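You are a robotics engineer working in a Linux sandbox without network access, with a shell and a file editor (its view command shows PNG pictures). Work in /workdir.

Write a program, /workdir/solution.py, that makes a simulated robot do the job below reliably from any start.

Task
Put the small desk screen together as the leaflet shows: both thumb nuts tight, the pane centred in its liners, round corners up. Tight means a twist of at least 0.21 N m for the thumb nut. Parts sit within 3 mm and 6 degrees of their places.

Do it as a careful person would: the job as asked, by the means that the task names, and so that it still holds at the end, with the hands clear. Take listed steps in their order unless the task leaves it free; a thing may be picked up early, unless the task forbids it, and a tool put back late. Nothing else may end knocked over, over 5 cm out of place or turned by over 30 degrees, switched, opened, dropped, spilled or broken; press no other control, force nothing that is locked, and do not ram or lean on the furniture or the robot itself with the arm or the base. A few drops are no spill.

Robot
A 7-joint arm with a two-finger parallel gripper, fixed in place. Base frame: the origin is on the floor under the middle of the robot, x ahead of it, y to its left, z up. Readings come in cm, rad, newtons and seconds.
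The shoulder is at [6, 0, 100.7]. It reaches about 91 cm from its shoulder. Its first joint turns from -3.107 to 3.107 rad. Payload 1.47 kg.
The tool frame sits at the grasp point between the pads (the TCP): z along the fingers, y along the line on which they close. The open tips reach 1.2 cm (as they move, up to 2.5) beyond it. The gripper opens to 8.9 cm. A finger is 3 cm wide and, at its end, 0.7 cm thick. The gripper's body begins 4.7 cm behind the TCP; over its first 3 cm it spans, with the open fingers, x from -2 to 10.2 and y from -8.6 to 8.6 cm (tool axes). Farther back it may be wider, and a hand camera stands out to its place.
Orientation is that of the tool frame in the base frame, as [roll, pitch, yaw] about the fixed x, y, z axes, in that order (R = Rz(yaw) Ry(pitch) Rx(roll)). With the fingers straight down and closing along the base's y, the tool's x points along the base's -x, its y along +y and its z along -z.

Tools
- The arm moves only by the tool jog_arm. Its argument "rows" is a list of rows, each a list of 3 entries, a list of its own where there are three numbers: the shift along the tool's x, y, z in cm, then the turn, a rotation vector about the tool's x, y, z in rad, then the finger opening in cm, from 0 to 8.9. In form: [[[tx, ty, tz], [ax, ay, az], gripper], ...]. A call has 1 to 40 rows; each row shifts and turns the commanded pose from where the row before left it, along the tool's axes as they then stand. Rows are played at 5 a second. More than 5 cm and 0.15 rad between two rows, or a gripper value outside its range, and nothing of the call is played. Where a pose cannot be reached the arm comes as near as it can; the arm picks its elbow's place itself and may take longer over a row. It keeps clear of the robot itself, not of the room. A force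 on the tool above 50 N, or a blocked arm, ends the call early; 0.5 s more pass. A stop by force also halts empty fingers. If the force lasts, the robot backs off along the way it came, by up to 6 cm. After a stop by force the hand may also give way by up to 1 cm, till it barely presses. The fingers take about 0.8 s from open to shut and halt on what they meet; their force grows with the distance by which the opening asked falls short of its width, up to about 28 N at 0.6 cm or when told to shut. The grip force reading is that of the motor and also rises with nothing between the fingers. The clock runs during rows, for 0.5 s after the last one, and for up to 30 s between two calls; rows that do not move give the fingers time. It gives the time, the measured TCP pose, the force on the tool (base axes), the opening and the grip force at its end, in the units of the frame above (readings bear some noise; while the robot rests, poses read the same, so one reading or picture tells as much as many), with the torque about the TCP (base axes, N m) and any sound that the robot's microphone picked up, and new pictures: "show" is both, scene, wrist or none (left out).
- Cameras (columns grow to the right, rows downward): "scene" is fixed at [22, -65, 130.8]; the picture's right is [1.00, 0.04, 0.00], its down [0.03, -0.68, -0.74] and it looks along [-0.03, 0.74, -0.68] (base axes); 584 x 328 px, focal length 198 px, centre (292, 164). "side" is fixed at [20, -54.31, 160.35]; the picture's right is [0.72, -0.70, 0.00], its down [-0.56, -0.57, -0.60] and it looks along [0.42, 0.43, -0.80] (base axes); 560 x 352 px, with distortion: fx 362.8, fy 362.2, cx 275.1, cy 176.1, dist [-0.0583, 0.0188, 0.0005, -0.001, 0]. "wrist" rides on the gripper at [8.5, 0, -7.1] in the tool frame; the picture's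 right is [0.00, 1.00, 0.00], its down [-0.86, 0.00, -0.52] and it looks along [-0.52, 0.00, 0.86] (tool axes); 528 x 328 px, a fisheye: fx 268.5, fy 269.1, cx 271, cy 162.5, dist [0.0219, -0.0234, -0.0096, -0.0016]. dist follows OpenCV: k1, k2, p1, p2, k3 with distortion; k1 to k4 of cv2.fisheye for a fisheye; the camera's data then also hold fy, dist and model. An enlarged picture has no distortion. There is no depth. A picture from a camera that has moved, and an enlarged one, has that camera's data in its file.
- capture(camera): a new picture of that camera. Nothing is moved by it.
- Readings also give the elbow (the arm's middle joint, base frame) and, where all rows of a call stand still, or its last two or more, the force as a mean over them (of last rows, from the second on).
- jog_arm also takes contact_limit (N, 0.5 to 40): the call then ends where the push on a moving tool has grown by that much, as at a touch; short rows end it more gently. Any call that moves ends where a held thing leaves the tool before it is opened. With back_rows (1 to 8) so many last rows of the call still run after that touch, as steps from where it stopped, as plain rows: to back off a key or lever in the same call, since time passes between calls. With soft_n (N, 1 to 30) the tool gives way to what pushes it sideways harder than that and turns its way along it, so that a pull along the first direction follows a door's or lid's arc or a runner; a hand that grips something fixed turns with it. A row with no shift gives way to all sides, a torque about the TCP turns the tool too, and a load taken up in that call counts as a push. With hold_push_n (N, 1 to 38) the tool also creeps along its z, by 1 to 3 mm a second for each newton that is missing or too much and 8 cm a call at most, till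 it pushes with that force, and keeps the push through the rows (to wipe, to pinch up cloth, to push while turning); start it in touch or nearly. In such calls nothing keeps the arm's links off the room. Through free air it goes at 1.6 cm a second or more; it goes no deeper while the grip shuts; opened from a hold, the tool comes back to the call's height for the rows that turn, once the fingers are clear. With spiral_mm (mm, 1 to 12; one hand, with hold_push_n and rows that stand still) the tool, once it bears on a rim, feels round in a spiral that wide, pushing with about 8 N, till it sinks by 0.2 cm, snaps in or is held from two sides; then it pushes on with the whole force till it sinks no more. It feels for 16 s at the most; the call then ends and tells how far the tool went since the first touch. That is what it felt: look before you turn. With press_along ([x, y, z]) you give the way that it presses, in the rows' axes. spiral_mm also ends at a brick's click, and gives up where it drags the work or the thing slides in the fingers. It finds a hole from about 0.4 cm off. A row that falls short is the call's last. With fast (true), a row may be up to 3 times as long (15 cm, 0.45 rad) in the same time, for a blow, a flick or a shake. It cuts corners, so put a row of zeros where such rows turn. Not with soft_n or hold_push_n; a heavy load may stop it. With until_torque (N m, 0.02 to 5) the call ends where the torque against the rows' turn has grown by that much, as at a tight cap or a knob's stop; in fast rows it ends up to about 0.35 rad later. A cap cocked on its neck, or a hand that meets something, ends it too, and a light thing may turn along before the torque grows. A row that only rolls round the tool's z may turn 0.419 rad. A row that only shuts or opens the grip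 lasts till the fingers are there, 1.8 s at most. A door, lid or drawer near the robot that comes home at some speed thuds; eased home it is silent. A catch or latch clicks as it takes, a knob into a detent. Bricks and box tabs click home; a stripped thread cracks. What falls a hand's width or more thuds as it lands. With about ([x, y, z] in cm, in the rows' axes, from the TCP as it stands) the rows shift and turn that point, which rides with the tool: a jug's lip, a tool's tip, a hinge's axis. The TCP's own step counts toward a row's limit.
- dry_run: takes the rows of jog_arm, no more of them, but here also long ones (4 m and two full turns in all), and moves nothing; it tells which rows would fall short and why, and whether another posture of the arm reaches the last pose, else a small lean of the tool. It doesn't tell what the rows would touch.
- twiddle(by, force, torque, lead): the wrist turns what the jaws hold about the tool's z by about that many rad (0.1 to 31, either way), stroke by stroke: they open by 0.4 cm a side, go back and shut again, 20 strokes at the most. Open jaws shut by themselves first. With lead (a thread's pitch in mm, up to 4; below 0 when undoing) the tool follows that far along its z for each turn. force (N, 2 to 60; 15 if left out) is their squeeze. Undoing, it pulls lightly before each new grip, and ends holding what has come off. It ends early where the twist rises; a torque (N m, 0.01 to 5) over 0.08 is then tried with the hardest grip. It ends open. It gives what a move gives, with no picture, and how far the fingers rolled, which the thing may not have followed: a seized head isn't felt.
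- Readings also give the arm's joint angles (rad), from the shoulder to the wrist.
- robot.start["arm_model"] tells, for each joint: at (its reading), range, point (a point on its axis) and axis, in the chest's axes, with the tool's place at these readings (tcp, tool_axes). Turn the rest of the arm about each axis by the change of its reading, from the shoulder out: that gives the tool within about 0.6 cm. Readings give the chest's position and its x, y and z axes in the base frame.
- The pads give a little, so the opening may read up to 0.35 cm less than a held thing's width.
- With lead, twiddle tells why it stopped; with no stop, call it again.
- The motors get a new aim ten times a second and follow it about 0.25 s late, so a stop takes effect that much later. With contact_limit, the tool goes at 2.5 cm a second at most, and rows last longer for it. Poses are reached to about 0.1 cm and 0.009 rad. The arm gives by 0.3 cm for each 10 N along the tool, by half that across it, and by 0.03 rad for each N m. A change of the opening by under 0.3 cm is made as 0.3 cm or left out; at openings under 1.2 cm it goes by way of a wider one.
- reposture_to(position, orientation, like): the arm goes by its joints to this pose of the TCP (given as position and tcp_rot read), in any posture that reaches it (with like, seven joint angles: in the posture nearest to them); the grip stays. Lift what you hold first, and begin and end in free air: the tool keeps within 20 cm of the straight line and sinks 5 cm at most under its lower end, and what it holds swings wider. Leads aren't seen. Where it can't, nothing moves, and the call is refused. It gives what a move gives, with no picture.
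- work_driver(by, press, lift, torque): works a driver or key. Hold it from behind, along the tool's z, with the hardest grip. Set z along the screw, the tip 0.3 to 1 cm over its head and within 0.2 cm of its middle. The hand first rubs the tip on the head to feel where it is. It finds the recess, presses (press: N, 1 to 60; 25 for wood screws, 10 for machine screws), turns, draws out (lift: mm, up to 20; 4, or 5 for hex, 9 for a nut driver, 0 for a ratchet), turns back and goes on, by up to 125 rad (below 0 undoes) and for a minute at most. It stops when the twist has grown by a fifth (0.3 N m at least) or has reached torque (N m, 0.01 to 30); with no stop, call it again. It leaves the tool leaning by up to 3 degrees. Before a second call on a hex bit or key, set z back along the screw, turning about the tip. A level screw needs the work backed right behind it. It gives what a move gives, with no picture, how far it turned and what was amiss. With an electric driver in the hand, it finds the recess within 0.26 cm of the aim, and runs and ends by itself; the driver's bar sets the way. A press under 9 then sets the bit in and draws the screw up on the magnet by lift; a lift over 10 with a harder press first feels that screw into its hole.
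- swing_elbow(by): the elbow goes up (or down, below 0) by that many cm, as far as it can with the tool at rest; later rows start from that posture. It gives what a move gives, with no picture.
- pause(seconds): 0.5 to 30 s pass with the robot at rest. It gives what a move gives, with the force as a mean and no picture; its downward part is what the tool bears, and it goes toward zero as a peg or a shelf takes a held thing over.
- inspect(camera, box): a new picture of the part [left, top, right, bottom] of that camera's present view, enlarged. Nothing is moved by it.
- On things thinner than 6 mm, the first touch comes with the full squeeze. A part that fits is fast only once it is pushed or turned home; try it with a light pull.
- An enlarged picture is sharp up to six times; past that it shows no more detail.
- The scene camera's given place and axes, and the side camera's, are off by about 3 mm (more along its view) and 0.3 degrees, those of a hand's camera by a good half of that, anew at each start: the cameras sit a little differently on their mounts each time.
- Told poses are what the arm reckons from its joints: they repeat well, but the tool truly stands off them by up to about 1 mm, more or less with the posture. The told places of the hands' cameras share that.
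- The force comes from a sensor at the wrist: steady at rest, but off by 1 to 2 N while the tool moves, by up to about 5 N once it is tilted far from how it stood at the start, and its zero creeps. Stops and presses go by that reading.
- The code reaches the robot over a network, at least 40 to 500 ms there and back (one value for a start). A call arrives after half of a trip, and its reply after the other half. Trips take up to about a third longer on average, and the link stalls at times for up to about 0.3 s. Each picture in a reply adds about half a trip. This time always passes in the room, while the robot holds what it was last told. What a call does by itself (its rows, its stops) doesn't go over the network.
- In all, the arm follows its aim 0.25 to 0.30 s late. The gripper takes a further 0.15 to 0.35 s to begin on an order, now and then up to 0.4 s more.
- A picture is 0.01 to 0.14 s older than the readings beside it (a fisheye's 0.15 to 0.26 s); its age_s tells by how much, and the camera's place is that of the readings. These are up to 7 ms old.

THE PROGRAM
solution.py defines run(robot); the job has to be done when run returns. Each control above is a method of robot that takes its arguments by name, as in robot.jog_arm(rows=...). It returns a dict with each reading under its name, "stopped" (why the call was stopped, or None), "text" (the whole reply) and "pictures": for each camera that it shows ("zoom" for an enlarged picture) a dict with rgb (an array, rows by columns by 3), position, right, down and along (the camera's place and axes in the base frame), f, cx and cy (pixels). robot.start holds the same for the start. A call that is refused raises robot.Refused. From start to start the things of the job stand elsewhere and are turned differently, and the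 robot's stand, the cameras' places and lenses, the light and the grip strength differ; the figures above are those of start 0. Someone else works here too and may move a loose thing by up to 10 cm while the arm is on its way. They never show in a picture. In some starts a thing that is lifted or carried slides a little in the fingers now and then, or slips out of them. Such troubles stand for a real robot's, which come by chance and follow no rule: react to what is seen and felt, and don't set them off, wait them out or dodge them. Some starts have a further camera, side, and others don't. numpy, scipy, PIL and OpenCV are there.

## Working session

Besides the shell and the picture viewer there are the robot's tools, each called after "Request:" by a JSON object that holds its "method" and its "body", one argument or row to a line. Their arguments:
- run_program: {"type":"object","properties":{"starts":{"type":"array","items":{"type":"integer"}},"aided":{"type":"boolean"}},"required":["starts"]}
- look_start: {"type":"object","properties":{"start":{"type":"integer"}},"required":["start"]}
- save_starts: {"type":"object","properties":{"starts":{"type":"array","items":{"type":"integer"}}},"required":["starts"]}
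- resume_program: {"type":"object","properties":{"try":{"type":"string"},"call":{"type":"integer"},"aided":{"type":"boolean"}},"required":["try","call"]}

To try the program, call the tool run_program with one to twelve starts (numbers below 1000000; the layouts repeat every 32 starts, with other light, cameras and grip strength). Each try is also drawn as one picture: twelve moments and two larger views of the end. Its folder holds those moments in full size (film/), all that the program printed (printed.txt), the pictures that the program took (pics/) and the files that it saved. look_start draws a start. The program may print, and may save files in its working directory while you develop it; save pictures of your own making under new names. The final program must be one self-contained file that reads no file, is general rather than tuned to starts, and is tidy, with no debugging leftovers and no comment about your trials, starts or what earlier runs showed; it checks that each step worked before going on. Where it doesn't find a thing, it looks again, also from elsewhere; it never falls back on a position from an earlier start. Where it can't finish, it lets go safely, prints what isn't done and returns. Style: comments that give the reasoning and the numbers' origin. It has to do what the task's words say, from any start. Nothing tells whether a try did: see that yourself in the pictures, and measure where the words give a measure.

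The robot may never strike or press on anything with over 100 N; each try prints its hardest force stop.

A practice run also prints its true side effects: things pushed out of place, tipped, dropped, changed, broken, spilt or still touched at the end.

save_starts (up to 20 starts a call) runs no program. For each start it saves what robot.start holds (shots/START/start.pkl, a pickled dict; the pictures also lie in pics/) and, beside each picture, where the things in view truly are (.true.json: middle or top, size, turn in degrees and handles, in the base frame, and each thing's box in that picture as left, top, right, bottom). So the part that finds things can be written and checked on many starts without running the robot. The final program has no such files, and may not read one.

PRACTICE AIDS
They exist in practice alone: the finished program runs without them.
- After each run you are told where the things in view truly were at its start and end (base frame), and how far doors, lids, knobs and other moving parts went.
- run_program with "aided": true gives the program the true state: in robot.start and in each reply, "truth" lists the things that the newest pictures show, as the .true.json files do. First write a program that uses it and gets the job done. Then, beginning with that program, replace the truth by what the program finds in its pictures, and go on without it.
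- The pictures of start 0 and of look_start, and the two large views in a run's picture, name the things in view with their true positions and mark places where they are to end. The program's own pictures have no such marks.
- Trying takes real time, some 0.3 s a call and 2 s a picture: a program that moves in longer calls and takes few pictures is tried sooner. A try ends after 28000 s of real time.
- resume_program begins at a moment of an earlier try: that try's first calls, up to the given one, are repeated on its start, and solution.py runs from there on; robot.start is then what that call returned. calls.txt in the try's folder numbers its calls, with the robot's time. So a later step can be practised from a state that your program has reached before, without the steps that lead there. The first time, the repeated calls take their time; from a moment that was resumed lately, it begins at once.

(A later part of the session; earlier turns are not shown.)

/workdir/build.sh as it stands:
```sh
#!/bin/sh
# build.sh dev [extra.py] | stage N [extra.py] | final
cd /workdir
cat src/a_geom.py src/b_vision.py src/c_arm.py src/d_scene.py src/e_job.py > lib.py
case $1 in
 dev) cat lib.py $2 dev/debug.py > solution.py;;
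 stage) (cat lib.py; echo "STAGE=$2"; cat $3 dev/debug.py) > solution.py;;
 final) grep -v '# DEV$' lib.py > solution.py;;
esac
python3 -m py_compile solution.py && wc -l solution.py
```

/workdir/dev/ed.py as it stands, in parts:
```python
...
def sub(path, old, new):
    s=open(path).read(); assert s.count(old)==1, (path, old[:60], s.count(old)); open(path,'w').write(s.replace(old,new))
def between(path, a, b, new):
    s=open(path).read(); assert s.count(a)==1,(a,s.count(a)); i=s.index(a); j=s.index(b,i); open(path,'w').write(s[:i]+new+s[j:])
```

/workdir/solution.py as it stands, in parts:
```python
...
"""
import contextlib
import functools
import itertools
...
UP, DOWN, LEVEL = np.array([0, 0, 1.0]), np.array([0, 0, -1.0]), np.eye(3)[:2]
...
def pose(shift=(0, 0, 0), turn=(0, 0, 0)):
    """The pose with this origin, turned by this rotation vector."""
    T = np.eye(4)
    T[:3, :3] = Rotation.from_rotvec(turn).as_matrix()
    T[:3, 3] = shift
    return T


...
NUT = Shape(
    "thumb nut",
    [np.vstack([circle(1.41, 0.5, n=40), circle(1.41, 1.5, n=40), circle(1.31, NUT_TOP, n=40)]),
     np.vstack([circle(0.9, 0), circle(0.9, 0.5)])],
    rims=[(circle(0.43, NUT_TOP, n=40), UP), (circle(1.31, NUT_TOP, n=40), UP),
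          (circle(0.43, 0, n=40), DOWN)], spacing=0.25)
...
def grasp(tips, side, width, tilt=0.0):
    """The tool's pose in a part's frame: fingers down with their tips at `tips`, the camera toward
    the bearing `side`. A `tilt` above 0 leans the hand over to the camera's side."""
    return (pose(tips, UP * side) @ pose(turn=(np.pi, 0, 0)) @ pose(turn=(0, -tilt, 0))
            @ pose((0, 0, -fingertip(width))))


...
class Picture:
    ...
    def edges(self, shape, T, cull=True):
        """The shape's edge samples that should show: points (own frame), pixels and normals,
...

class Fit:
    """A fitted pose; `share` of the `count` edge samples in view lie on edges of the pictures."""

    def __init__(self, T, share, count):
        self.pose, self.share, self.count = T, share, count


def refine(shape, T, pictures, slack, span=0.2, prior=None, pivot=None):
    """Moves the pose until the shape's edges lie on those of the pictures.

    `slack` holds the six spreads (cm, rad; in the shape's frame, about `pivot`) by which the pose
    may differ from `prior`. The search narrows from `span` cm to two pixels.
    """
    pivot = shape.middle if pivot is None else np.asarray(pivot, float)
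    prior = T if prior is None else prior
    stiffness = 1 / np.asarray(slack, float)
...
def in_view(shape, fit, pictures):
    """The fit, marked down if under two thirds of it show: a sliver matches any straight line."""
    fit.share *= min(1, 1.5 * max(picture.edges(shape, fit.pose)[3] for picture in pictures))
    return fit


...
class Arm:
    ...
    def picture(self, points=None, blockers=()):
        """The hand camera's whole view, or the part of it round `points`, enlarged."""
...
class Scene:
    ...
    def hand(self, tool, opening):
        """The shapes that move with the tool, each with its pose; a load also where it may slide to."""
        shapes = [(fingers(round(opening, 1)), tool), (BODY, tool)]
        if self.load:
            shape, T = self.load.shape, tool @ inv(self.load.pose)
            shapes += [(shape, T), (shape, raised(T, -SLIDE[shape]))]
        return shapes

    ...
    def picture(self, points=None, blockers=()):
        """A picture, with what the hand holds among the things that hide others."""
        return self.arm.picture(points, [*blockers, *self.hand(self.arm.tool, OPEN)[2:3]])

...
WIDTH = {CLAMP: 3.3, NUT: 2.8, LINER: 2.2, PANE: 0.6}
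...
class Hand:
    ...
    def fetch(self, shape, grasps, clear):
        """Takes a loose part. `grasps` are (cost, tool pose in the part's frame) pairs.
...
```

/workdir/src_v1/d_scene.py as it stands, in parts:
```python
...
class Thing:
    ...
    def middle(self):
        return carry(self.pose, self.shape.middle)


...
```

```bash
cd /workdir && sed -n 360,700p src/e_job.py
```

```text
        placed = self.scene.placed
        shape, home = placed.shape, placed.pose
        picture = self.look_at_placed(3.5, [blocker])
        span, turn = (0.61, 0.001) if shape is NUT else (0.46, 0.05)
        fit = locate(shape, [raised(home, h) for h in np.arange(-0.15, 1.6, 0.15)], [picture],
                     grid(LEVEL, (span, span), 0.15), 0.15, (0.3, 0.3, 1, 0.02, 0.02, turn))
        show('placed', picture, (shape, fit))  # DEV
        log('   PLACED off', ps(inv(home) @ fit.pose))  # DEV
        self.require(fit.share > 0.6)
        placed.height = max(0.0, fit.pose[2, 3] - home[2, 3])
        return fit.pose

    def require(self, in_place):
        """A placed part that isn't in its place counts as a loose one again, to be looked for."""
        if not in_place:
            shape, self.scene.placed = self.scene.placed.shape, None
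            raise Trouble("the %s is not in its place" % shape.name)

    def take_again(self, T, opening):
        """Takes the placed part, which stands at T, as it was held before."""
        arm, placed = self.arm, self.scene.placed
        placed.mends += 1
        arm.grip(opening)
        tool = arm.leaning(T @ placed.hold, T[:3, 3], 1)
        if norm((tool - arm.aim)[:2, 3]) > 2:
            self.scene.travel(arm.within_reach(raised(tool, 6), 0.4))
        self.hand.take(placed.shape, T, inv(T) @ tool, WIDTH[placed.shape])

    # ---- 1: a clamp over each stud, between the ribs

    def put_clamp(self, seat):
        arm, scene, hand = self.arm, self.scene, self.hand
        # By the block under the slot, with the camera over the hole; leaning only if the reach needs it.
        grasps = [(abs(t), grasp((0, 5.7, 0.9 + 1.2 * abs(t)), -QUARTER, WIDTH[CLAMP], t))
                  for t in np.arange(-0.2, 0.5, 0.02)]
        hand.fetch(CLAMP, [g for g in grasps if arm.reaches(scene.plate @ seat @ g[1], 3.7)], 6)
        place = scene.plate @ seat
        hover = raised(place @ hand.hold, STUD_TOP + SLIDE[CLAMP] + 0.8)
        pictures = hand.two_views(hover, 3.5, carry(place, box(-4, 4, -3, 9, 0, 3)))
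        scene.plate = measure(PLATE, scene.plate, pictures, carry(seat, 2 * UP))
        # With 1 cm of the stud in its hole, it slides the rest of the way by itself.
        self.release(hand.lower(scene.plate @ seat, STUD_TOP, 1.2))

    def check_clamp(self, seat):
        """The ribs leave the clamp 0.15 cm a side. With one edge on a rib it is rolled by 0.08 rad."""
        arm, home = self.arm, self.scene.placed.pose
        picture = self.look_at_placed(6.5)
        shifts = grid(picture.sight_axes(home), (0.31, 0.31, 0.5), 0.15)
        fits = {roll: locate(CLAMP, [home @ pose(UP * 1.7 * abs(roll), (0, roll, 0))], [picture], shifts, 0.15,
                             (0.3, 0.3, 0.3, 0.01, 0.01, 0.03)) for roll in (0, -0.08, 0.08)}
        roll = max(fits, key=lambda roll: fits[roll].share)
        show('placed', picture, (CLAMP, fits[roll]))  # DEV
        log('   rolls', {r: round(f.share, 2) for r, f in fits.items()})  # DEV
        log('   PLACED off', ps(inv(home) @ fits[roll].pose))  # DEV
        picture.blockers.append((CLAMP, fits[roll].pose))
        plate = fit_near(PLATE, self.scene.plate, [picture], carry(seat, 2 * UP))
        self.require(fits[roll].share > 0.6 and plate.share > LIKELY)
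        if not roll:
            return True
        # Lifted clear of the rib, it is turned about the stud toward its low side, less each time.
        self.take_again(home, WIDTH[CLAMP] + 1.8)
        turn = -np.sign(roll) * 0.02 * 0.7 ** (self.scene.placed.mends - 1)
        arm.rise(0.5, guard=12)
        arm.move(swung(arm.aim, home[:3, 3], UP * turn), guard=10)
        arm.feel(1.5, 5)
        self.scene.placed.pose = home @ pose(turn=UP * turn)
        self.hand.let_go(0)
        return False

    # ---- 2: a thumb nut on each stud

    def put_nut(self, seat):
        arm, scene, hand = self.arm, self.scene, self.hand
        # Down to the collar; in a tight spot higher up, or with the pads off its middle.
        hand.fetch(NUT, [(tilt + 0.4 * (z + abs(x)), pose(turn=UP * side) @ grasp((x, 0, z + tilt), 0, WIDTH[NUT], tilt))
                         for side in np.arange(12) * np.pi / 6 for tilt in (0, 0.1, 0.2)
                         for x, z in ((0, 0.35), (0, 0.8), (-0.8, 0.35), (0.8, 0.35))], 3.5)
        clamp = scene.plate @ seat
        # The nut is round, so the hand is free to turn its camera to the robot's side, off the leaflet.
        side = -QUARTER if clamp[0, 1] > 0 else QUARTER
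        scene.load.pose = pose(turn=UP * (side - np.arctan2(hand.hold[1, 0], hand.hold[0, 0]))) @ hand.hold
        pictures = hand.two_views(raised(clamp @ hand.hold, 7.2), 3, carry(clamp, box(-3.5, 3.5, -3, 3, 0, 2.5)))
        clamp = measure(CLAMP, clamp, pictures, UP)
        for picture in pictures:
            picture.blockers.append((CLAMP, raised(clamp, -0.25)))
        stud = measure(STUD, clamp, pictures, 2 * UP, span=0.15, turn=0.001)
        hand.lower(raised(stud, FLANGE + THREAD), STUD_TOP - FLANGE - THREAD, 0.3)
        self.release(raised(stud, FLANGE))

    def check_nut(self, _):
        """Turns the nut until it is tight, and looks that it is down on the flange."""
        placed = self.scene.placed
        clamp = (CLAMP, raised(placed.pose, -FLANGE - 0.25))
        placed.pose[:2, 3] = self.fit_placed(clamp)[:2, 3]
        tight = self.screw_down()
        self.fit_placed(clamp)
        if tight and placed.height < 0.3:
            return True
        # One that spins without going down never took the thread; one that jams is undone by a turn.
        self.require(tight or placed.height < THREAD - 0.15)
        if tight:
            self.twiddle(-FULL, 2 * TIGHT)
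        return False

    def screw_down(self):
        """True once the twist has risen to TIGHT, within twice the turns that the thread needs.

        It goes stroke by stroke, so that each begins on the stud's axis, at the nut's height, and with
        the camera on the robot's side.
        """
        stroke = 1.8
        needed = THREAD / PITCH * FULL / stroke
        for count in range(int(2 * needed)):
            # A tenth more to be safe, unless that is never reached: a grip of 20 N slips at about 0.25 N m.
            torque = TIGHT * (1.1 if count < 1.5 * needed else 1)
            stopped = self.twiddle(stroke, torque)
            if stopped and "twist" not in stopped:
                raise Trouble("the nut was not turned: %s" % stopped)
            if stopped:
                # Once more: a grip across the knurl's corners brings a twist of its own.
                self.twiddle(stroke, torque)
                return True
        return False

    def twiddle(self, angle, torque):
        """Turns the nut by its disc, and tells why that ended early, if it did."""
        arm, placed = self.arm, self.scene.placed
        base = placed.pose[:3, 3] + UP * min(placed.height, THREAD)
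        # The stroke lies next to the nearer end of the last joint's travel, 0.3 rad short of it.
        wind = 2.1 if arm.wind(arm.tool) < np.pi else FULL - 0.3
        tool = grasp(base + 0.7 * UP, arm.bearing(placed.pose) + np.pi + wind, WIDTH[NUT])
        tool = arm.leaning(tool, base, 0)
        arm.opening = WIDTH[NUT] + 1
        if norm((tool - arm.aim)[:3, 3]) > 1.5:
            self.scene.travel(tool, wind)
        else:
            arm.move(tool, wind=wind)
        # A firm squeeze: pads that slip on the knurl would hide the rising twist.
        reply = arm.note(self.robot.twiddle(by=angle, lead=np.sign(angle) * 10 * PITCH, force=25, torque=torque))
        arm.aim = arm.tool.copy()
        placed.height = max(0.0, placed.height - angle / FULL * PITCH)
        return reply["stopped"]

    # ---- 3: a liner in each clamp

    def put_liner(self, seat):
        arm, scene, hand = self.arm, self.scene, self.hand
        clamp = scene.plate @ seat
        # By its ends, with the camera on the robot's side; leaning only if the reach needs it.
        side = -QUARTER if clamp[0, 1] > 0 else QUARTER
        tilt = next((t for t in np.arange(0, 0.4, 0.02)
                     if arm.reaches(clamp @ POCKET @ grasp((0, 0, LIPS), side, WIDTH[LINER], t), 3.5)), 0.4)
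        # The pads are 1.2 cm wider than the liner, so in a tight spot they can sit off its middle.
        hand.fetch(LINER, [(t - tilt + 0.3 * abs(y), grasp((0, y, LIPS - PROUD + 1.3 * t), way, WIDTH[LINER], t))
                           for way in (-QUARTER, QUARTER) for t in tilt + np.arange(0, 0.2, 0.04)
                           for y in (0, -0.8, 0.8)], 4)
        if hand.hold[1, 0] * side < 0:
            scene.load.pose = pose(turn=UP * np.pi) @ hand.hold
        entry = CLAMP_TOP - SLOT_FLOOR
        pictures = hand.two_views(raised(clamp @ POCKET @ hand.hold, entry + SLIDE[LINER] + 0.8), 3.2,
                                  carry(clamp, box(-2.5, 2.5, 2, 8.5, 1, 7)), [(NUT, raised(clamp, FLANGE))])
        clamp = measure(CLAMP, clamp, pictures, (0, SLOT_Y, 6))
        home = raised(hand.lower(raised(clamp @ POCKET, PROUD), entry - PROUD, 0.4), -PROUD)
        scene.load.pose = raised(hand.hold, LIPS - lowest(fingers(WIDTH[LINER]), hand.hold))
        self.release(home)

    def check_liner(self, _):
        """A liner that still stands proud is taken by its lips and pushed home."""
        placed = self.scene.placed
        self.fit_placed((CLAMP, placed.pose @ inv(POCKET)))
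        if placed.height < 0.22:
            return True
        self.take_again(raised(placed.pose, placed.height), WIDTH[LINER] + 1.2)
        self.arm.feel(placed.height + 0.8, 15)
        self.hand.let_go(0)
        return False

    # ---- 4: the pane into the liners

    def plan_pane(self, T):
        """A grasp for the pane, which stands at T, and the way round in which it goes onto the plate.

        It is taken by the middle of its top edge, as deep as the hand's body allows. Where the reach needs
        it the hand leans along the edge, away from its bulky camera side; at 0.8 rad the tips still hold 2.5 cm.
        """
        arm, options = self.arm, []
        for tilt, side, way in itertools.product(np.arange(0, 0.81, 0.04), (0, np.pi), (0, np.pi)):
            depth = min(lowest(BODY, grasp((0, 0, 0), 0, WIDTH[PANE], -tilt)) - 1.2, 5.0)
            # The pads' middle, 2 cm above the tips, stays over the centre of gravity.
            G = grasp((2 * np.tan(tilt) * np.cos(side), 0, PANE_TOP - depth), side, WIDTH[PANE], -tilt)
            seat = PANE_HOME @ pose(turn=UP * way)
            ends = [T @ G, self.scene.plate @ seat @ G]
            short = max(0, 1 - min(arm.spare(raised(tool, 5.5)) for tool in ends))
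            # Reach counts most, then an upright hand, then a short turn well within the last joint's range.
            winds = np.array([arm.wind(tool) for tool in ends])
            options.append((2 * short + tilt + 0.05 * (np.ptp(winds) + abs(winds - np.pi).max()), G, seat))
        return min(options, key=lambda option: option[0])[1:]

    def fetch_pane(self):
        """Lifts the pane out of its rack, and returns its seat on the plate."""
        arm, scene = self.arm, self.scene
        T = scene.find_again(PANE, scene.pane.pose)
        scene.pane = Thing(PANE, T)
        G, seat = self.plan_pane(T)
        # A last look from just above it and a little to one side, where the camera sees its face.
        arm.opening = 3.5
        hover = raised(T @ G, PANE_TOP + 1 - lowest(fingers(3.5), G))
        scene.travel(arm.within_reach(max((hover @ pose((0, y, 0)) for y in (-2.5, 2.5)), key=arm.spare), 0.4))
        picture = scene.picture()
        fit = locate(PANE, turned(PANE, T, (-0.02, 0, 0.02)), [picture], grid([T[:3, 1]], [0.6], 0.2), 0.2,
                     (0.03, 0.5, 0.1, 0.02, 0.004, 0.03))
        show('pane_near', picture, (PANE, fit))  # DEV
        log('   vs expected', ps(inv(T) @ fit.pose), 'tilt', np.degrees(np.pi - lean(G)))  # DEV
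        if fit.share < LIKELY:
            raise Trouble("the pane is not where it was")
        self.hand.take(PANE, fit.pose, G, WIDTH[PANE])
        arm.move(raised(arm.aim, 4.5), guard=15)
        return seat

    def put_pane(self, _):
        scene, hand = self.scene, self.hand
        seat = self.fetch_pane()
        holders = joined("pair of clamps", scene.mounted)
        hand.swing(scene.plate @ seat @ hand.hold)
        pictures = hand.two_views(self.arm.aim, 4.5, holders.frame(scene.plate, 1))
        scene.plate = measure(holders, scene.plate, pictures, carry(PANE_HOME, 3 * UP))
        # The wide gap allows for a pane that hangs a few degrees askew, which the camera can't see.
        home = hand.lower(scene.plate @ seat, LINER_TOP - LINER_FLOOR, 1.3, gap=1.2)
        self.arm.feel(1.5, 7)
        scene.pane = Thing(PANE, home)
        self.release(home, 7)

    def check_pane(self, _):
        """Measures the pane against the plate in one picture from the side, and centres it if need be."""
        arm, scene, home = self.arm, self.scene, self.scene.placed.pose
        scene.view(carry(home, 5 * UP), 36, scene.facing(home), 0.8)
        picture = scene.picture(np.vstack([PANE.frame(home, 2), PLATE.frame(scene.plate, 1)]),
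                                [(joined("holders", scene.mounted), scene.plate)])
        fit = locate(PANE, [home], [picture], grid(home[:3, [0, 2]].T, (3, 1), 0.3), 0.3,
                     (3, 0.2, 0.5, 0.02, 0.03, 0.01))
        show('pane_in', picture, (PANE, fit))  # DEV
        self.require(fit.share > SURE)
        picture.blockers[0] = (PANE, fit.pose)
        plate = measure(scene.assembly(), scene.plate, [picture], PANE_HOME[:3, 3])
        off = inv(home) @ scene.plate @ inv(plate) @ fit.pose
        log('   PANE off', ps(off), np.degrees(rotvec(off)))  # DEV
        # Half of the 0.3 cm that is allowed; the other half is for the error of this measure.
        if abs(off[0, 3]) < 0.15 and off[2, 3] + STUD_X * abs(off[2, 0]) < 0.3:
            return True
        self.take_again(home @ pose((off[0, 3] / 2, 0, 0)), 3.5)
        arm.rise(0.6, guard=15)
        arm.move(pose(-off[0, 3] * home[:3, 0]) @ arm.aim, guard=10)
        arm.feel(1.6 + max(0, off[2, 3]), 8 + 2 * scene.placed.mends)
        self.hand.let_go(7)
        return False

    # ---- the whole

    def empty_hand(self):
        """Puts a part that is still held back, and lifts the open hand."""
        arm, scene, hand = self.arm, self.scene, self.hand
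        if scene.load and (scene.placed or arm.grip(0) < 0.3):
            hand.let_go(0)
        if scene.load:
            hand.put_back()
        arm.grip(arm.width + 1)
        arm.rise(6)

    def recover(self):
        """Gets back to a known state: an empty hand, and the plate and the tray seen anew."""
        scene = self.scene
        self.empty_hand()
        before, scene.plate = scene.plate, scene.find_again(scene.assembly(), scene.plate)
        if scene.placed and norm((scene.plate - before)[:3, 3]) > 0.4:
            scene.placed.pose = scene.plate @ inv(before) @ scene.placed.pose
        if not scene.placed and len(scene.mounted) < 3 * len(SEATS):
            scene.survey_tray()

    def carry_out(self, put, check, seat):
        """Does one step until its check is passed."""
        trouble, tries = None, 10
        while tries > 0:
            tries -= 1
            try:
                if trouble:
                    self.recover()
                    trouble = None
                if not self.scene.placed:
                    put(seat)
                if check(seat):
                    self.scene.placed = None
                    return
            except Trouble as error:
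                print("Trouble: %s." % error)
                log(self.arm.reply['text'].replace('\n', ' | '))  # DEV
                trouble = error
                # A search of the whole desk is worth one repeat, no more.
                tries -= 4 * isinstance(error, Lost)
        raise trouble or Trouble("the part could not be made to sit right")

    def steps(self):
        """(name, put, check, seat, what is then mounted on the seat) in the leaflet's order."""
        kinds = ((self.put_clamp, self.check_clamp, CLAMP, np.eye(4)),
                 (self.put_nut, self.check_nut, NUT, pose(UP * FLANGE)),
                 (self.put_liner, self.check_liner, LINER, POCKET))
        return [("%s %d" % (shape.name, k + 1), put, check, seat, [(shape, seat @ place)])
                for put, check, shape, place in kinds for k, seat in enumerate(SEATS)
                ] + [("pane", self.put_pane, self.check_pane, None, [])]

    def stop_safely(self):
        arm = self.arm
        try:
            self.empty_hand()
        except (Trouble, self.robot.Refused):
            # The part can't be brought back: it is lowered until it rests, and left there.
            if self.scene.load:
                arm.feel(15, 5)
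            arm.grip(OPEN)
            arm.rise(8)


def run(robot):
    job = Job(robot)
    steps = job.steps()
    try:
        steps = dev_stage(job, steps)  # DEV
        job.scene.survey()
        while steps:
            _, put, check, seat, mounted = steps[0]
            job.carry_out(put, check, seat)
            job.scene.mounted += mounted
            steps.pop(0)
        print("The screen is put together.")
    except (Trouble, robot.Refused) as error:
        print("Stopped: %s. Not done: %s." % (error, ", ".join(step[0] for step in steps)))
        with contextlib.suppress(Trouble, robot.Refused):
            job.stop_safely()
```

```bash
cd /workdir && cat dev/debug.py && grep -n "\.count\|Fit(" src/*.py dev/drop.py && cat dev/ed.py
```

```text
# ---- development hooks
import pickle,sys
np.set_printoptions(precision=2,suppress=True,linewidth=220)
PICS=[];VERBOSE=globals().get("VERBOSE",True)
def ps(T): return f"{T[:3,3].round(2).tolist()} yaw {np.degrees(heading(T)):.1f} lean {np.degrees(lean(T)):.1f}"
def log(*a): print(*[round(float(x),2) if isinstance(x,float) else x for x in a],flush=True)
class Spy:
    def __init__(s,r):
        s.r=r;s.start=r.start;s.Refused=r.Refused;s.n=0
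        if 'arm_model' not in r.start or 'wrist' not in r.start.get('pictures',{}):
            s.start=dict(r.start);s.start.update(r.pause(seconds=.5));s.start['pictures']=r.capture(camera='wrist')['pictures']
            s.start['arm_model']={'at': [1.13481, -0.281, -0.54751, 2.07258, -0.15062, 1.31476, -2.49826], 'range': [[-3.05433, 3.05433], [-2.02458, 2.05949], [-3.05433, 3.05433], [-0.05236, 3.15905], [-3.05433, 3.05433], [-1.65806, 3.10669], [-3.05433, 3.05433]], 'point': [[6.0, 0.0, 0.0], [6.0, 0.0, 0.0], [2.57, -7.37, 28.15], [6.87, -4.62, 29.39], [35.62, 15.5, 28.09], [35.62, 15.5, 28.09], [41.69, 20.04, 18.38]], 'axis': [[0.0, 0.0, 1.0], [-0.9065, 0.4223, 0.0], [-0.1171, -0.2514, 0.9608], [-0.5627, 0.8139, 0.1444], [0.7738, 0.5801, -0.2545], [-0.6, 0.8, -0.0008], [-0.0006, -0.0014, -1.0]], 'slides': [False, False, False, False, False, False, False], 'tcp': [41.69, 20.02, 3.4], 'tool_axes': [[-1.0, -0.0003, 0.0006], [-0.0003, 1.0, -0.0014], [-0.0006, -0.0014, -1.0]]}
    def __getattr__(s,name):
        f=getattr(s.r,name)
        def call(**k):
            s.n+=1;o=f(**k)
            if o.get('t',0)>globals().get('TMAX',1500): raise RuntimeError('dev time limit')
            if VERBOSE and "position" in o and name not in('capture','inspect'):
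                extra=[x for x in o['text'].split('\n') if not x.startswith(('t:','position','tcp_rot','wrist_','width','grip_f','joint','elbow','chest'))]
                opt={a:b for a,b in k.items() if a not in('rows','like','position','orientation')}
                if name!='jog_arm' or opt or extra and 'mean force' not in extra[0] or VERBOSE>1: print(f"  #{s.n} {name[:4]} n={len(k.get('rows',[]))} {opt or ''} t={o['t']} p={o['position']} F={o['wrist_force']} T={o['wrist_torque']} w={o['width']} g={o['grip_force']} q3,7={o['joint angles'][0]:.1f},{o['joint angles'][2]:.1f},{o['joint angles'][6]:.1f}",extra or '',flush=True)
            return o
        return call
def overlay(pic,items,text=''):
    im=pic.tone.clip(0,255).astype(np.uint8).copy()
    for k,(shape,T) in enumerate(items):
        for u in pic.edges(shape,T)[1]: cv2.circle(im,(int(u[0]*16),int(u[1]*16)),12,[(255,0,0),(0,200,0),(0,80,255)][k%3],-1,cv2.LINE_AA,4)
    cv2.putText(im,text,(3,im.shape[0]-6),0,.5,(255,0,255),2)
    return im
NAMES={}
def show(tag,pic,*fits):
    n=len(PICS)
    PICS.append(dict(tag=tag,data=pic.data,tool=getattr(pic,'tool',None),width=getattr(pic,'width',None),camera=pic.pose,fits=[(s.name,f.pose,f.share,f.count) for s,f in fits],blockers=[(s.name,T) for s,T in pic.blockers]))
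    cv2.imwrite(f'o{n:03d}_{tag}.jpg',overlay(pic,[(s,f.pose) for s,f in fits],f'{n} {tag} '+' '.join(f'{f.share:.2f}' for s,f in fits))[:,:,::-1])
    for s,f in fits: log(f'FIT {n} {tag} {s.name} {ps(f.pose)} share {f.share:.2f} n {f.count}')
_run=run
def run(robot):
    sys.stdout=open('log.txt','w')
    try: _run(Spy(robot))
    except Exception:
        import traceback;traceback.print_exc(file=sys.stdout)
    finally: pickle.dump(PICS,open('pics.pkl','wb'))
def dev_stage(job,steps):
    n=globals().get('STAGE',0);sc=job.scene
    if n:
        sc.mounted=[m for s in steps[:n] for m in s[4]]
        fb=sc.find_big;asm=sc.assembly()
        sc.find_big=lambda sh,first=(): fb([asm if s is PLATE else s for s in sh],first)
    if 'dev_extra' in globals(): steps=dev_extra(job,steps[n:]) or steps[n:]
    else: steps=steps[n:]
    return steps
src/b_vision.py:166:        self.pose, self.share, self.count = T, share, count
src/b_vision.py:195:            return Fit(T, 0.0, count)
src/b_vision.py:206:    return Fit(T, hits / count, count)
src/b_vision.py:230:    fit = Fit(T, 0.0, 0)
src/b_vision.py:241:    return Fit(fit.pose, fit.share - 0.1, fit.count)
A,S,J,G,V='src/c_arm.py','src/d_scene.py','src/e_job.py','src/a_geom.py','src/b_vision.py'
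def sub(path, old, new):
    s=open(path).read(); assert s.count(old)==1, (path, old[:60], s.count(old)); open(path,'w').write(s.replace(old,new))
def between(path, a, b, new):
    s=open(path).read(); assert s.count(a)==1,(a,s.count(a)); i=s.index(a); j=s.index(b,i); open(path,'w').write(s[:i]+new+s[j:])
```

```bash
cd /workdir && cat > dev/e9.py <<'EOF'
exec(open('dev/ed.py').read())
between(V,'class Fit:','def refine','''# A fitted pose, and the share of its edge samples in view that lie on edges of the pictures.
Fit = collections.namedtuple("Fit", "pose share")


''')
sub(V,'return Fit(T, 0.0, count)','return Fit(T, 0.0)')
sub(V,'return Fit(T, hits / count, count)','return Fit(T, hits / count)')
sub(V,'fit = Fit(T, 0.0, 0)','fit = Fit(T, 0.0)')
sub(V,'return Fit(fit.pose, fit.share - 0.1, fit.count)','return Fit(fit.pose, fit.share - 0.1)')
sub(V,'''    fit.share *= min(1, 1.5 * max(picture.edges(shape, fit.pose)[3] for picture in pictures))
    return fit
''','''    shown = max(picture.edges(shape, fit.pose)[3] for picture in pictures)
    return Fit(fit.pose, fit.share * min(1, 1.5 * shown))
''')
sub(G,'import contextlib\n','import collections\nimport contextlib\n')
sub(J,'''        arm, scene, hand = self.arm, self.scene, self.hand
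        # Down to the collar; in a tight spot higher up, or with the pads off its middle.
        hand.fetch(NUT, [(tilt + 0.4 * (z + abs(x)), pose(turn=UP * side) @ grasp((x, 0, z + tilt), 0, WIDTH[NUT], tilt))
                         for side in np.arange(12) * np.pi / 6 for tilt in (0, 0.1, 0.2)
''','''        scene, hand = self.scene, self.hand
        # Down to the collar; in a tight spot higher up, or with the pads off its middle.
        hand.fetch(NUT, [(t + 0.4 * (z + abs(x)), pose(turn=UP * side) @ grasp((x, 0, z + t), 0, WIDTH[NUT], t))
                         for side in np.arange(12) * np.pi / 6 for t in (0, 0.1, 0.2)
''')
sub('dev/debug.py','f.share,f.count)','f.share,0)')
sub('dev/debug.py'," n {f.count}')","')")
EOF
python3 dev/e9.py && grep -n "\.share *[-*+]\?= \|fit\.pose *= \|\.pose\[.*\] *= " src/*.py; ./build.sh final && awk 'length>120 {print FILENAME": "FNR": "length}' solution.py; python3 -m pyflakes solution.py 2>&1 | head; cp -r src src_v6; ./build.sh dev
```

```text
src/e_job.py:453:        placed.pose[:2, 3] = self.fit_placed(clamp)[:2, 3]
1780 solution.py
python3.13: No module named pyflakes
1862 solution.py
```

Request:
{"method": "run_program", "body": {
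  "starts": [66,68,69,70,71,74,75,77,83,88,90,91]
}}

```text
start 66: the program ran to its end; ended at 1074 s after 307 calls; force stops 0; side effects: none; picture: runs/029_start66/film.png
truly, at the start (base frame, cm): screen foot plate middle [58.7, -11.1, 76.5], turned -81.0 degrees; screen clamp middle [66.0, 31.6, 78.6], turned -83.0 degrees; clamp liner middle [56.0, 33.6, 77.6], turned -77.0 degrees; screen clamp middle [66.2, 22.5, 78.6], turned -94.0 degrees; clamp liner middle [56.1, 28.6, 77.6], turned -109.0 degrees; frosted pane middle [61.2, -40.2, 84.7], turned -1.0 degrees; thumb nut middle [56.2, 23.1, 76.2], turned -89.0 degrees; thumb nut middle [56.3, 17.9, 76.2], turned -89.0 degrees; parts tray middle [62.7, 25.7, 75.5], turned -89.0 degrees
truly, at the end (base frame, cm): screen foot plate middle [58.6, -11.1, 76.5], turned -81.0 degrees; screen clamp middle [57.0, -1.3, 79.0], turned -80.0 degrees; clamp liner middle [59.4, -0.9, 80.8], turned 100.0 degrees; screen clamp middle [60.2, -21.0, 79.0], turned -81.0 degrees; clamp liner middle [62.7, -20.6, 80.8], turned 99.0 degrees; frosted pane middle [61.0, -10.8, 87.5], turned -81.0 degrees; thumb nut middle [56.9, -21.6, 77.4], turned 22.0 degrees; thumb nut middle [53.6, -1.8, 77.4], turned 74.0 degrees; pane stand middle [61.2, -40.2, 77.2], turned -91.0 degrees
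truly, parts that move: spray trigger turns from 0 (shut) to 19 (open) degrees: -0 at the start, -0 to -0 on the way, -0 at the end; spray nozzle turns from 0 (shut) to 90 (open) degrees: 0 at the start, 0 to 0 on the way, 0 at the end

start 68: the program ran to its end; ended at 1085 s after 330 calls; force stops 0; side effects: none; picture: runs/029_start68/film.png
truly, at the start (base frame, cm): screen foot plate middle [63.1, -9.7, 76.5], turned -117.0 degrees; screen clamp middle [70.1, 31.7, 78.6], turned -81.0 degrees; clamp liner middle [60.0, 33.4, 77.6], turned -75.0 degrees; screen clamp middle [70.6, 22.7, 78.6], turned -92.0 degrees; clamp liner middle [60.3, 28.4, 77.6], turned -107.0 degrees; frosted pane middle [69.1, -43.9, 84.7], turned 8.0 degrees; thumb nut middle [60.5, 22.9, 76.2], turned -87.0 degrees; thumb nut middle [60.8, 17.7, 76.2], turned -87.0 degrees; parts tray middle [66.9, 25.8, 75.5], turned -87.0 degrees
truly, at the end (base frame, cm): screen foot plate middle [63.0, -9.7, 76.5], turned -117.0 degrees; screen clamp middle [58.5, -18.6, 79.0], turned -117.0 degrees; clamp liner middle [69.8, -1.9, 80.8], turned 63.0 degrees; screen clamp middle [67.5, -0.8, 79.0], turned -117.0 degrees; clamp liner middle [60.7, -19.7, 80.8], turned 63.0 degrees; frosted pane middle [65.3, -10.8, 87.5], turned 63.0 degrees; thumb nut middle [55.4, -17.1, 77.4], turned -11.0 degrees; thumb nut middle [64.5, 0.8, 77.4], turned 43.0 degrees; leaflet middle [90.2, -7.9, 88.3], turned -90.0 degrees; parts tray middle [66.9, 25.8, 75.5], turned -87.0 degrees
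truly, parts that move: spray trigger turns from 0 (shut) to 19 (open) degrees: -0 at the start, -0 to -0 on the way, -0 at the end; spray nozzle turns from 0 (shut) to 90 (open) degrees: 0 at the start, 0 to 0 on the way, 0 at the end

start 69: the program ran to its end; ended at 1008 s after 294 calls; force stops 0; side effects: none; picture: runs/029_start69/film.png
truly, at the start (base frame, cm): screen foot plate middle [64.7, -10.4, 76.5], turned -89.0 degrees; screen clamp middle [61.2, 31.8, 78.6], turned -72.0 degrees; clamp liner middle [50.9, 31.8, 77.6], turned -66.0 degrees; screen clamp middle [63.1, 23.0, 78.6], turned -83.0 degrees; clamp liner middle [52.0, 26.9, 77.6], turned -98.0 degrees; frosted pane middle [60.5, -39.7, 84.7], turned 16.0 degrees; thumb nut middle [53.2, 21.6, 76.2], turned -78.0 degrees; thumb nut middle [54.3, 16.5, 76.2], turned -78.0 degrees; parts tray middle [59.0, 25.4, 75.5], turned -78.0 degrees
truly, at the end (base frame, cm): screen foot plate middle [64.6, -10.4, 76.5], turned -89.0 degrees; screen clamp middle [64.8, -20.4, 79.0], turned -89.0 degrees; clamp liner middle [66.9, -0.4, 80.8], turned 91.0 degrees; screen clamp middle [64.3, -0.4, 79.0], turned -89.0 degrees; clamp liner middle [67.3, -20.4, 80.8], turned 91.0 degrees; frosted pane middle [67.0, -10.4, 87.5], turned 91.0 degrees; thumb nut middle [61.4, -20.5, 77.4], turned 28.0 degrees; thumb nut middle [61.0, -0.5, 77.4], turned 83.0 degrees; leaflet middle [86.0, -7.6, 88.3], turned -90.0 degrees; pane stand middle [60.5, -39.7, 77.2], turned -74.0 degrees
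truly, parts that move: spray trigger turns from 0 (shut) to 19 (open) degrees: -0 at the start, -0 to -0 on the way, -0 at the end; spray nozzle turns from 0 (shut) to 90 (open) degrees: 0 at the start, 0 to 0 on the way, 0 at the end

start 70: the program ran to its end; ended at 1045 s after 356 calls; force stops 0; side effects: none; picture: runs/029_start70/film.png
truly, at the start (base frame, cm): screen foot plate middle [58.5, -17.7, 76.5], turned -86.0 degrees; screen clamp middle [58.9, 20.4, 78.6], turned -82.0 degrees; clamp liner middle [48.8, 22.2, 77.6], turned -76.0 degrees; screen clamp middle [59.2, 11.3, 78.6], turned -93.0 degrees; clamp liner middle [49.0, 17.2, 77.6], turned -108.0 degrees; frosted pane middle [49.9, -45.9, 84.7], turned -1.0 degrees; thumb nut middle [49.2, 11.7, 76.2], turned -88.0 degrees; thumb nut middle [49.4, 6.5, 76.2], turned -88.0 degrees; parts tray middle [55.6, 14.5, 75.5], turned -88.0 degrees
truly, at the end (base frame, cm): screen foot plate middle [58.5, -17.7, 76.5], turned -86.0 degrees; screen clamp middle [59.2, -27.7, 79.0], turned -85.0 degrees; clamp liner middle [60.0, -7.6, 80.8], turned 93.0 degrees; screen clamp middle [57.6, -7.8, 79.0], turned -86.0 degrees; clamp liner middle [61.6, -27.5, 80.8], turned 94.0 degrees; frosted pane middle [49.9, -45.9, 84.7], turned -1.0 degrees; thumb nut middle [55.8, -27.9, 77.4], turned 19.0 degrees; thumb nut middle [54.3, -8.0, 77.4], turned 84.0 degrees; pane stand middle [49.9, -45.9, 77.2], turned -91.0 degrees; spray head middle [91.6, -48.6, 88.4], turned -71.0 degrees; spray trigger middle [92.6, -51.5, 96.0], turned to -0.0 degrees (shut 0.0, open 19.0); spray bottle middle [91.4, -48.1, 85.0], turned -71.0 degrees; leaflet middle [81.5, -17.5, 88.3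], turned -85.0 degrees
truly, parts that move: spray trigger turns from 0 (shut) to 19 (open) degrees: -0 at the start, -0 to -0 on the way, -0 at the end

start 71: the program ran to its end; ended at 1232 s after 499 calls; force stops 0; side effects: none; picture: runs/029_start71/film.png
truly, at the start (base frame, cm): screen foot plate middle [59.2, -8.9, 76.5], turned 90.0 degrees; screen clamp middle [63.7, 31.6, 78.6], turned -85.0 degrees; clamp liner middle [53.7, 34.1, 77.6], turned -79.0 degrees; screen clamp middle [63.5, 22.6, 78.6], turned -96.0 degrees; clamp liner middle [53.6, 29.1, 77.6], turned -111.0 degrees; frosted pane middle [57.6, -36.5, 84.7], turned 5.0 degrees; thumb nut middle [53.5, 23.6, 76.2], turned -91.0 degrees; thumb nut middle [53.4, 18.4, 76.2], turned -91.0 degrees; parts tray middle [60.0, 25.9, 75.5], turned -91.0 degrees
truly, at the end (base frame, cm): screen foot plate middle [59.2, -8.9, 76.5], turned 90.0 degrees; screen clamp middle [59.4, 1.1, 79.0], turned 90.0 degrees; clamp liner middle [56.8, -18.9, 80.8], turned 90.0 degrees; screen clamp middle [59.3, -19.0, 79.0], turned 90.0 degrees; clamp liner middle [56.9, 1.1, 80.8], turned 90.0 degrees; frosted pane middle [57.5, -36.5, 84.7], turned 5.0 degrees; thumb nut middle [62.7, 1.1, 77.4], turned 11.0 degrees; thumb nut middle [62.6, -18.9, 77.4], turned 58.0 degrees; pane stand middle [57.6, -36.5, 77.2], turned -85.0 degrees; spray head middle [96.6, -38.6, 88.4], turned -71.0 degrees; spray trigger middle [97.6, -41.5, 96.0], turned to -0.0 degrees (shut 0.0, open 19.0); spray nozzle middle [98.3, -43.7, 99.5], turned to 0.0 degrees (shut 0.0, open 90.0); spray bottle middle [96.4, -38.1, 85.0], turned -71.0 degrees
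truly, parts that move: spray trigger turns from 0 (shut) to 19 (open) degrees: -0 at the start, -0 to -0 on the way, -0 at the end; spray nozzle turns from 0 (shut) to 90 (open) degrees: 0 at the start, 0 to 0 on the way, 0 at the end

start 74: the program ran to its end; ended at 1224 s after 353 calls; force stops 0; side effects: none; picture: runs/029_start74/film.png
truly, at the start (base frame, cm): screen foot plate middle [59.7, -8.7, 76.5], turned -128.0 degrees; screen clamp middle [64.6, 31.1, 78.6], turned -82.0 degrees; clamp liner middle [54.5, 33.0, 77.6], turned -76.0 degrees; screen clamp middle [64.9, 22.0, 78.6], turned -93.0 degrees; clamp liner middle [54.7, 28.0, 77.6], turned -108.0 degrees; frosted pane middle [58.7, -42.2, 84.7], turned -8.0 degrees; thumb nut middle [54.8, 22.5, 76.2], turned -88.0 degrees; thumb nut middle [55.0, 17.3, 76.2], turned -88.0 degrees; parts tray middle [61.3, 25.2, 75.5], turned -88.0 degrees
truly, at the end (base frame, cm): screen foot plate middle [59.6, -8.6, 76.5], turned -128.0 degrees; screen clamp middle [53.5, -16.5, 79.0], turned -128.0 degrees; clamp liner middle [67.7, -2.2, 80.8], turned 52.0 degrees; screen clamp middle [65.7, -0.7, 79.0], turned -128.0 degrees; clamp liner middle [55.5, -18.0, 80.8], turned 52.0 degrees; frosted pane middle [61.5, -10.1, 87.5], turned 52.0 degrees; thumb nut middle [63.1, 1.3, 77.4], turned 38.0 degrees; thumb nut middle [50.8, -14.4, 77.4], turned 13.0 degrees; parts tray middle [61.3, 25.2, 75.5], turned -88.0 degrees; leaflet middle [86.9, -4.2, 88.3], turned -93.0 degrees
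truly, parts that move: spray trigger turns from 0 (shut) to 19 (open) degrees: -0 at the start, -0 to -0 on the way, -0 at the end; spray nozzle turns from 0 (shut) to 90 (open) degrees: 0 at the start, 0 to 0 on the way, 0 at the end

start 75: the program ran to its end; ended at 1139 s after 383 calls; force stops 0; side effects: none; picture: runs/029_start75/film.png
truly, at the start (base frame, cm): screen foot plate middle [62.2, -12.5, 76.5], turned -74.0 degrees; screen clamp middle [64.5, 25.7, 78.6], turned -84.0 degrees; clamp liner middle [54.5, 28.0, 77.6], turned -78.0 degrees; screen clamp middle [64.5, 16.7, 78.6], turned -95.0 degrees; clamp liner middle [54.5, 23.0, 77.6], turned -110.0 degrees; frosted pane middle [56.4, -41.9, 84.7], turned 17.0 degrees; thumb nut middle [54.5, 17.5, 76.2], turned -90.0 degrees; thumb nut middle [54.5, 12.3, 76.2], turned -90.0 degrees; pane stand middle [56.4, -41.9, 77.2], turned -73.0 degrees
truly, at the end (base frame, cm): screen foot plate middle [62.1, -12.5, 76.5], turned -74.0 degrees; screen clamp middle [64.9, -22.1, 79.0], turned -74.0 degrees; clamp liner middle [61.7, -2.2, 80.8], turned 106.0 degrees; screen clamp middle [59.3, -2.8, 79.0], turned -74.0 degrees; clamp liner middle [67.3, -21.4, 80.8], turned 106.0 degrees; frosted pane middle [56.5, -41.9, 84.7], turned 17.0 degrees; thumb nut middle [61.6, -23.1, 77.4], turned 29.0 degrees; thumb nut middle [56.1, -3.8, 77.4], turned 87.0 degrees; pane stand middle [56.4, -41.9, 77.2], turned -73.0 degrees; spray head middle [96.6, -43.6, 88.4], turned -71.0 degrees; spray bottle middle [96.4, -43.1, 85.0], turned -71.0 degrees
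truly, parts that move: spray trigger turns from 0 (shut) to 19 (open) degrees: -0 at the start, -0 to -0 on the way, -0 at the end; spray nozzle turns from 0 (shut) to 90 (open) degrees: 0 at the start, 0 to 0 on the way, 0 at the end

start 77: the program ran to its end; ended at 910 s after 279 calls; force stops 0; side effects: none; picture: runs/029_start77/film.png
truly, at the start (base frame, cm): screen foot plate middle [59.5, -7.1, 76.5], turned 123.0 degrees; screen clamp middle [63.4, 31.6, 78.6], turned -86.0 degrees; clamp liner middle [53.5, 34.2, 77.6], turned -80.0 degrees; screen clamp middle [63.1, 22.5, 78.6], turned -97.0 degrees; clamp liner middle [53.3, 29.2, 77.6], turned -112.0 degrees; frosted pane middle [59.2, -38.8, 84.7], turned 13.0 degrees; thumb nut middle [53.2, 23.7, 76.2], turned -92.0 degrees; thumb nut middle [53.0, 18.5, 76.2], turned -92.0 degrees; parts tray middle [59.7, 25.9, 75.5], turned -92.0 degrees
truly, at the end (base frame, cm): screen foot plate middle [59.5, -7.1, 76.5], turned 124.0 degrees; screen clamp middle [54.0, 1.3, 79.0], turned 124.0 degrees; clamp liner middle [62.9, -16.8, 80.8], turned 123.0 degrees; screen clamp middle [65.0, -15.4, 79.0], turned 124.0 degrees; clamp liner middle [51.9, -0.1, 80.8], turned 123.0 degrees; frosted pane middle [57.5, -8.5, 87.5], turned -57.0 degrees; thumb nut middle [56.8, 3.1, 77.4], turned 39.0 degrees; thumb nut middle [67.8, -13.6, 77.4], turned 112.0 degrees; pane stand middle [59.2, -38.8, 77.2], turned -77.0 degrees
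truly, parts that move: spray trigger turns from 0 (shut) to 19 (open) degrees: -0 at the start, -0 to -0 on the way, -0 at the end; spray nozzle turns from 0 (shut) to 90 (open) degrees: 0 at the start, 0 to 0 on the way, 0 at the end

start 83: the program ran to its end; ended at 943 s after 307 calls; force stops 0; side effects: none; picture: runs/029_start83/film.png
truly, at the start (base frame, cm): screen foot plate middle [63.9, -12.2, 76.5], turned -129.0 degrees; screen clamp middle [67.2, 31.7, 78.6], turned -71.0 degrees; clamp liner middle [56.9, 31.6, 77.6], turned -65.0 degrees; screen clamp middle [69.2, 22.9, 78.6], turned -82.0 degrees; clamp liner middle [58.1, 26.7, 77.6], turned -97.0 degrees; frosted pane middle [65.6, -43.0, 84.7], turned 16.0 degrees; thumb nut middle [59.3, 21.4, 76.2], turned -77.0 degrees; thumb nut middle [60.5, 16.3, 76.2], turned -77.0 degrees; parts tray middle [65.1, 25.3, 75.5], turned -77.0 degrees
truly, at the end (base frame, cm): screen foot plate middle [63.9, -12.2, 76.5], turned -129.0 degrees; screen clamp middle [57.7, -20.0, 79.0], turned -129.0 degrees; clamp liner middle [72.1, -6.0, 80.8], turned 51.0 degrees; screen clamp middle [70.1, -4.4, 79.0], turned -129.0 degrees; clamp liner middle [59.6, -21.6, 80.8], turned 51.0 degrees; frosted pane middle [65.7, -13.8, 87.5], turned 51.0 degrees; thumb nut middle [67.5, -2.3, 77.4], turned -13.0 degrees; thumb nut middle [55.0, -17.9, 77.4], turned 103.0 degrees; parts tray middle [65.1, 25.3, 75.5], turned -77.0 degrees; leaflet middle [92.7, -2.2, 88.3], turned -97.0 degrees
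truly, parts that move: spray trigger turns from 0 (shut) to 19 (open) degrees: -0 at the start, -0 to -0 on the way, -0 at the end; spray nozzle turns from 0 (shut) to 90 (open) degrees: 0 at the start, 0 to 0 on the way, 0 at the end

start 88: the program ran to its end; ended at 1048 s after 290 calls; force stops 0; side effects: none; picture: runs/029_start88/film.png
truly, at the start (base frame, cm): screen foot plate middle [53.6, -3.8, 76.5], turned -96.0 degrees; screen clamp middle [59.6, 37.7, 78.6], turned -84.0 degrees; clamp liner middle [49.6, 39.9, 77.6], turned -78.0 degrees; screen clamp middle [59.7, 28.7, 78.6], turned -95.0 degrees; clamp liner middle [49.6, 34.9, 77.6], turned -110.0 degrees; frosted pane middle [55.8, -35.9, 84.7], turned 9.0 degrees; thumb nut middle [49.7, 29.4, 76.2], turned -90.0 degrees; thumb nut middle [49.7, 24.2, 76.2], turned -90.0 degrees; pane stand middle [55.8, -35.9, 77.2], turned -81.0 degrees; leaflet middle [80.5, 0.2, 88.3], turned -91.0 degrees; spray head middle [91.6, -33.6, 88.4], turned -71.0 degrees
truly, at the end (base frame, cm): screen foot plate middle [53.6, -3.8, 76.5], turned -96.0 degrees; screen clamp middle [52.3, -13.8, 79.0], turned -97.0 degrees; clamp liner middle [57.2, 5.8, 80.8], turned 84.0 degrees; screen clamp middle [54.7, 6.1, 79.0], turned -96.0 degrees; clamp liner middle [54.8, -14.1, 80.8], turned 83.0 degrees; frosted pane middle [56.0, -4.1, 87.5], turned 83.0 degrees; thumb nut middle [49.1, -13.4, 77.4], turned 9.0 degrees; thumb nut middle [51.3, 6.5, 77.4], turned 58.0 degrees; leaflet middle [80.5, 0.2, 88.3], turned -91.0 degrees
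truly, parts that move: spray trigger turns from 0 (shut) to 19 (open) degrees: -0 at the start, -0 to -0 on the way, -0 at the end; spray nozzle turns from 0 (shut) to 90 (open) degrees: 0 at the start, 0 to 0 on the way, 0 at the end

start 90: the program ran to its end; ended at 973 s after 304 calls; force stops 0; side effects: none; picture: runs/029_start90/film.png
truly, at the start (base frame, cm): screen foot plate middle [54.7, -21.2, 76.5], turned 78.0 degrees; screen clamp middle [59.0, 21.1, 78.6], turned -85.0 degrees; clamp liner middle [49.0, 23.5, 77.6], turned -79.0 degrees; screen clamp middle [58.9, 12.1, 78.6], turned -96.0 degrees; clamp liner middle [48.9, 18.5, 77.6], turned -111.0 degrees; frosted pane middle [51.8, -53.3, 84.7], turned 10.0 degrees; thumb nut middle [48.9, 13.0, 76.2], turned -91.0 degrees; thumb nut middle [48.8, 7.8, 76.2], turned -91.0 degrees; parts tray middle [55.4, 15.4, 75.5], turned -91.0 degrees
truly, at the end (base frame, cm): screen foot plate middle [54.6, -21.2, 76.5], turned 78.0 degrees; screen clamp middle [56.8, -11.5, 79.0], turned 78.0 degrees; clamp liner middle [50.2, -30.5, 80.8], turned 78.0 degrees; screen clamp middle [52.7, -31.1, 79.0], turned 78.0 degrees; clamp liner middle [54.3, -11.0, 80.8], turned 78.0 degrees; frosted pane middle [52.2, -20.8, 87.5], turned 78.0 degrees; thumb nut middle [60.0, -12.1, 77.4], turned -1.0 degrees; thumb nut middle [55.9, -31.7, 77.4], turned 73.0 degrees
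truly, parts that move: spray trigger turns from 0 (shut) to 19 (open) degrees: -0 at the start, -0 to -0 on the way, -0 at the end; spray nozzle turns from 0 (shut) to 90 (open) degrees: 0 at the start, 0 to 0 on the way, 0 at the end

start 91: the program ran to its end; ended at 952 s after 292 calls; force stops 0; side effects: none; picture: runs/029_start91/film.png
truly, at the start (base frame, cm): screen foot plate middle [65.0, -6.0, 76.5], turned -89.0 degrees; screen clamp middle [65.2, 30.8, 78.6], turned -82.0 degrees; clamp liner middle [55.1, 32.8, 77.6], turned -76.0 degrees; screen clamp middle [65.5, 21.8, 78.6], turned -93.0 degrees; clamp liner middle [55.3, 27.8, 77.6], turned -108.0 degrees; frosted pane middle [60.2, -39.4, 84.7], turned -18.0 degrees; thumb nut middle [55.5, 22.3, 76.2], turned -88.0 degrees; thumb nut middle [55.6, 17.1, 76.2], turned -88.0 degrees; parts tray middle [61.9, 25.0, 75.5], turned -88.0 degrees
truly, at the end (base frame, cm): screen foot plate middle [65.0, -6.0, 76.5], turned -90.0 degrees; screen clamp middle [64.9, -16.0, 79.0], turned -89.0 degrees; clamp liner middle [67.4, 4.1, 80.8], turned 90.0 degrees; screen clamp middle [64.9, 4.0, 79.0], turned -89.0 degrees; clamp liner middle [67.4, -16.0, 80.8], turned 90.0 degrees; frosted pane middle [67.4, -6.0, 87.5], turned 90.0 degrees; thumb nut middle [61.6, -16.0, 77.4], turned 15.0 degrees; thumb nut middle [61.5, 4.0, 77.4], turned 59.0 degrees; leaflet middle [86.0, -2.3, 88.3], turned -88.0 degrees; parts tray middle [61.9, 25.0, 75.5], turned -88.0 degrees; pane stand middle [60.2, -39.4, 77.2], turned -108.0 degrees
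truly, parts that move: spray trigger turns from 0 (shut) to 19 (open) degrees: -0 at the start, -0 to -0 on the way, -0 at the end; spray nozzle turns from 0 (shut) to 90 (open) degrees: 0 at the start, 0 to 0 on the way, 0 at the end
```

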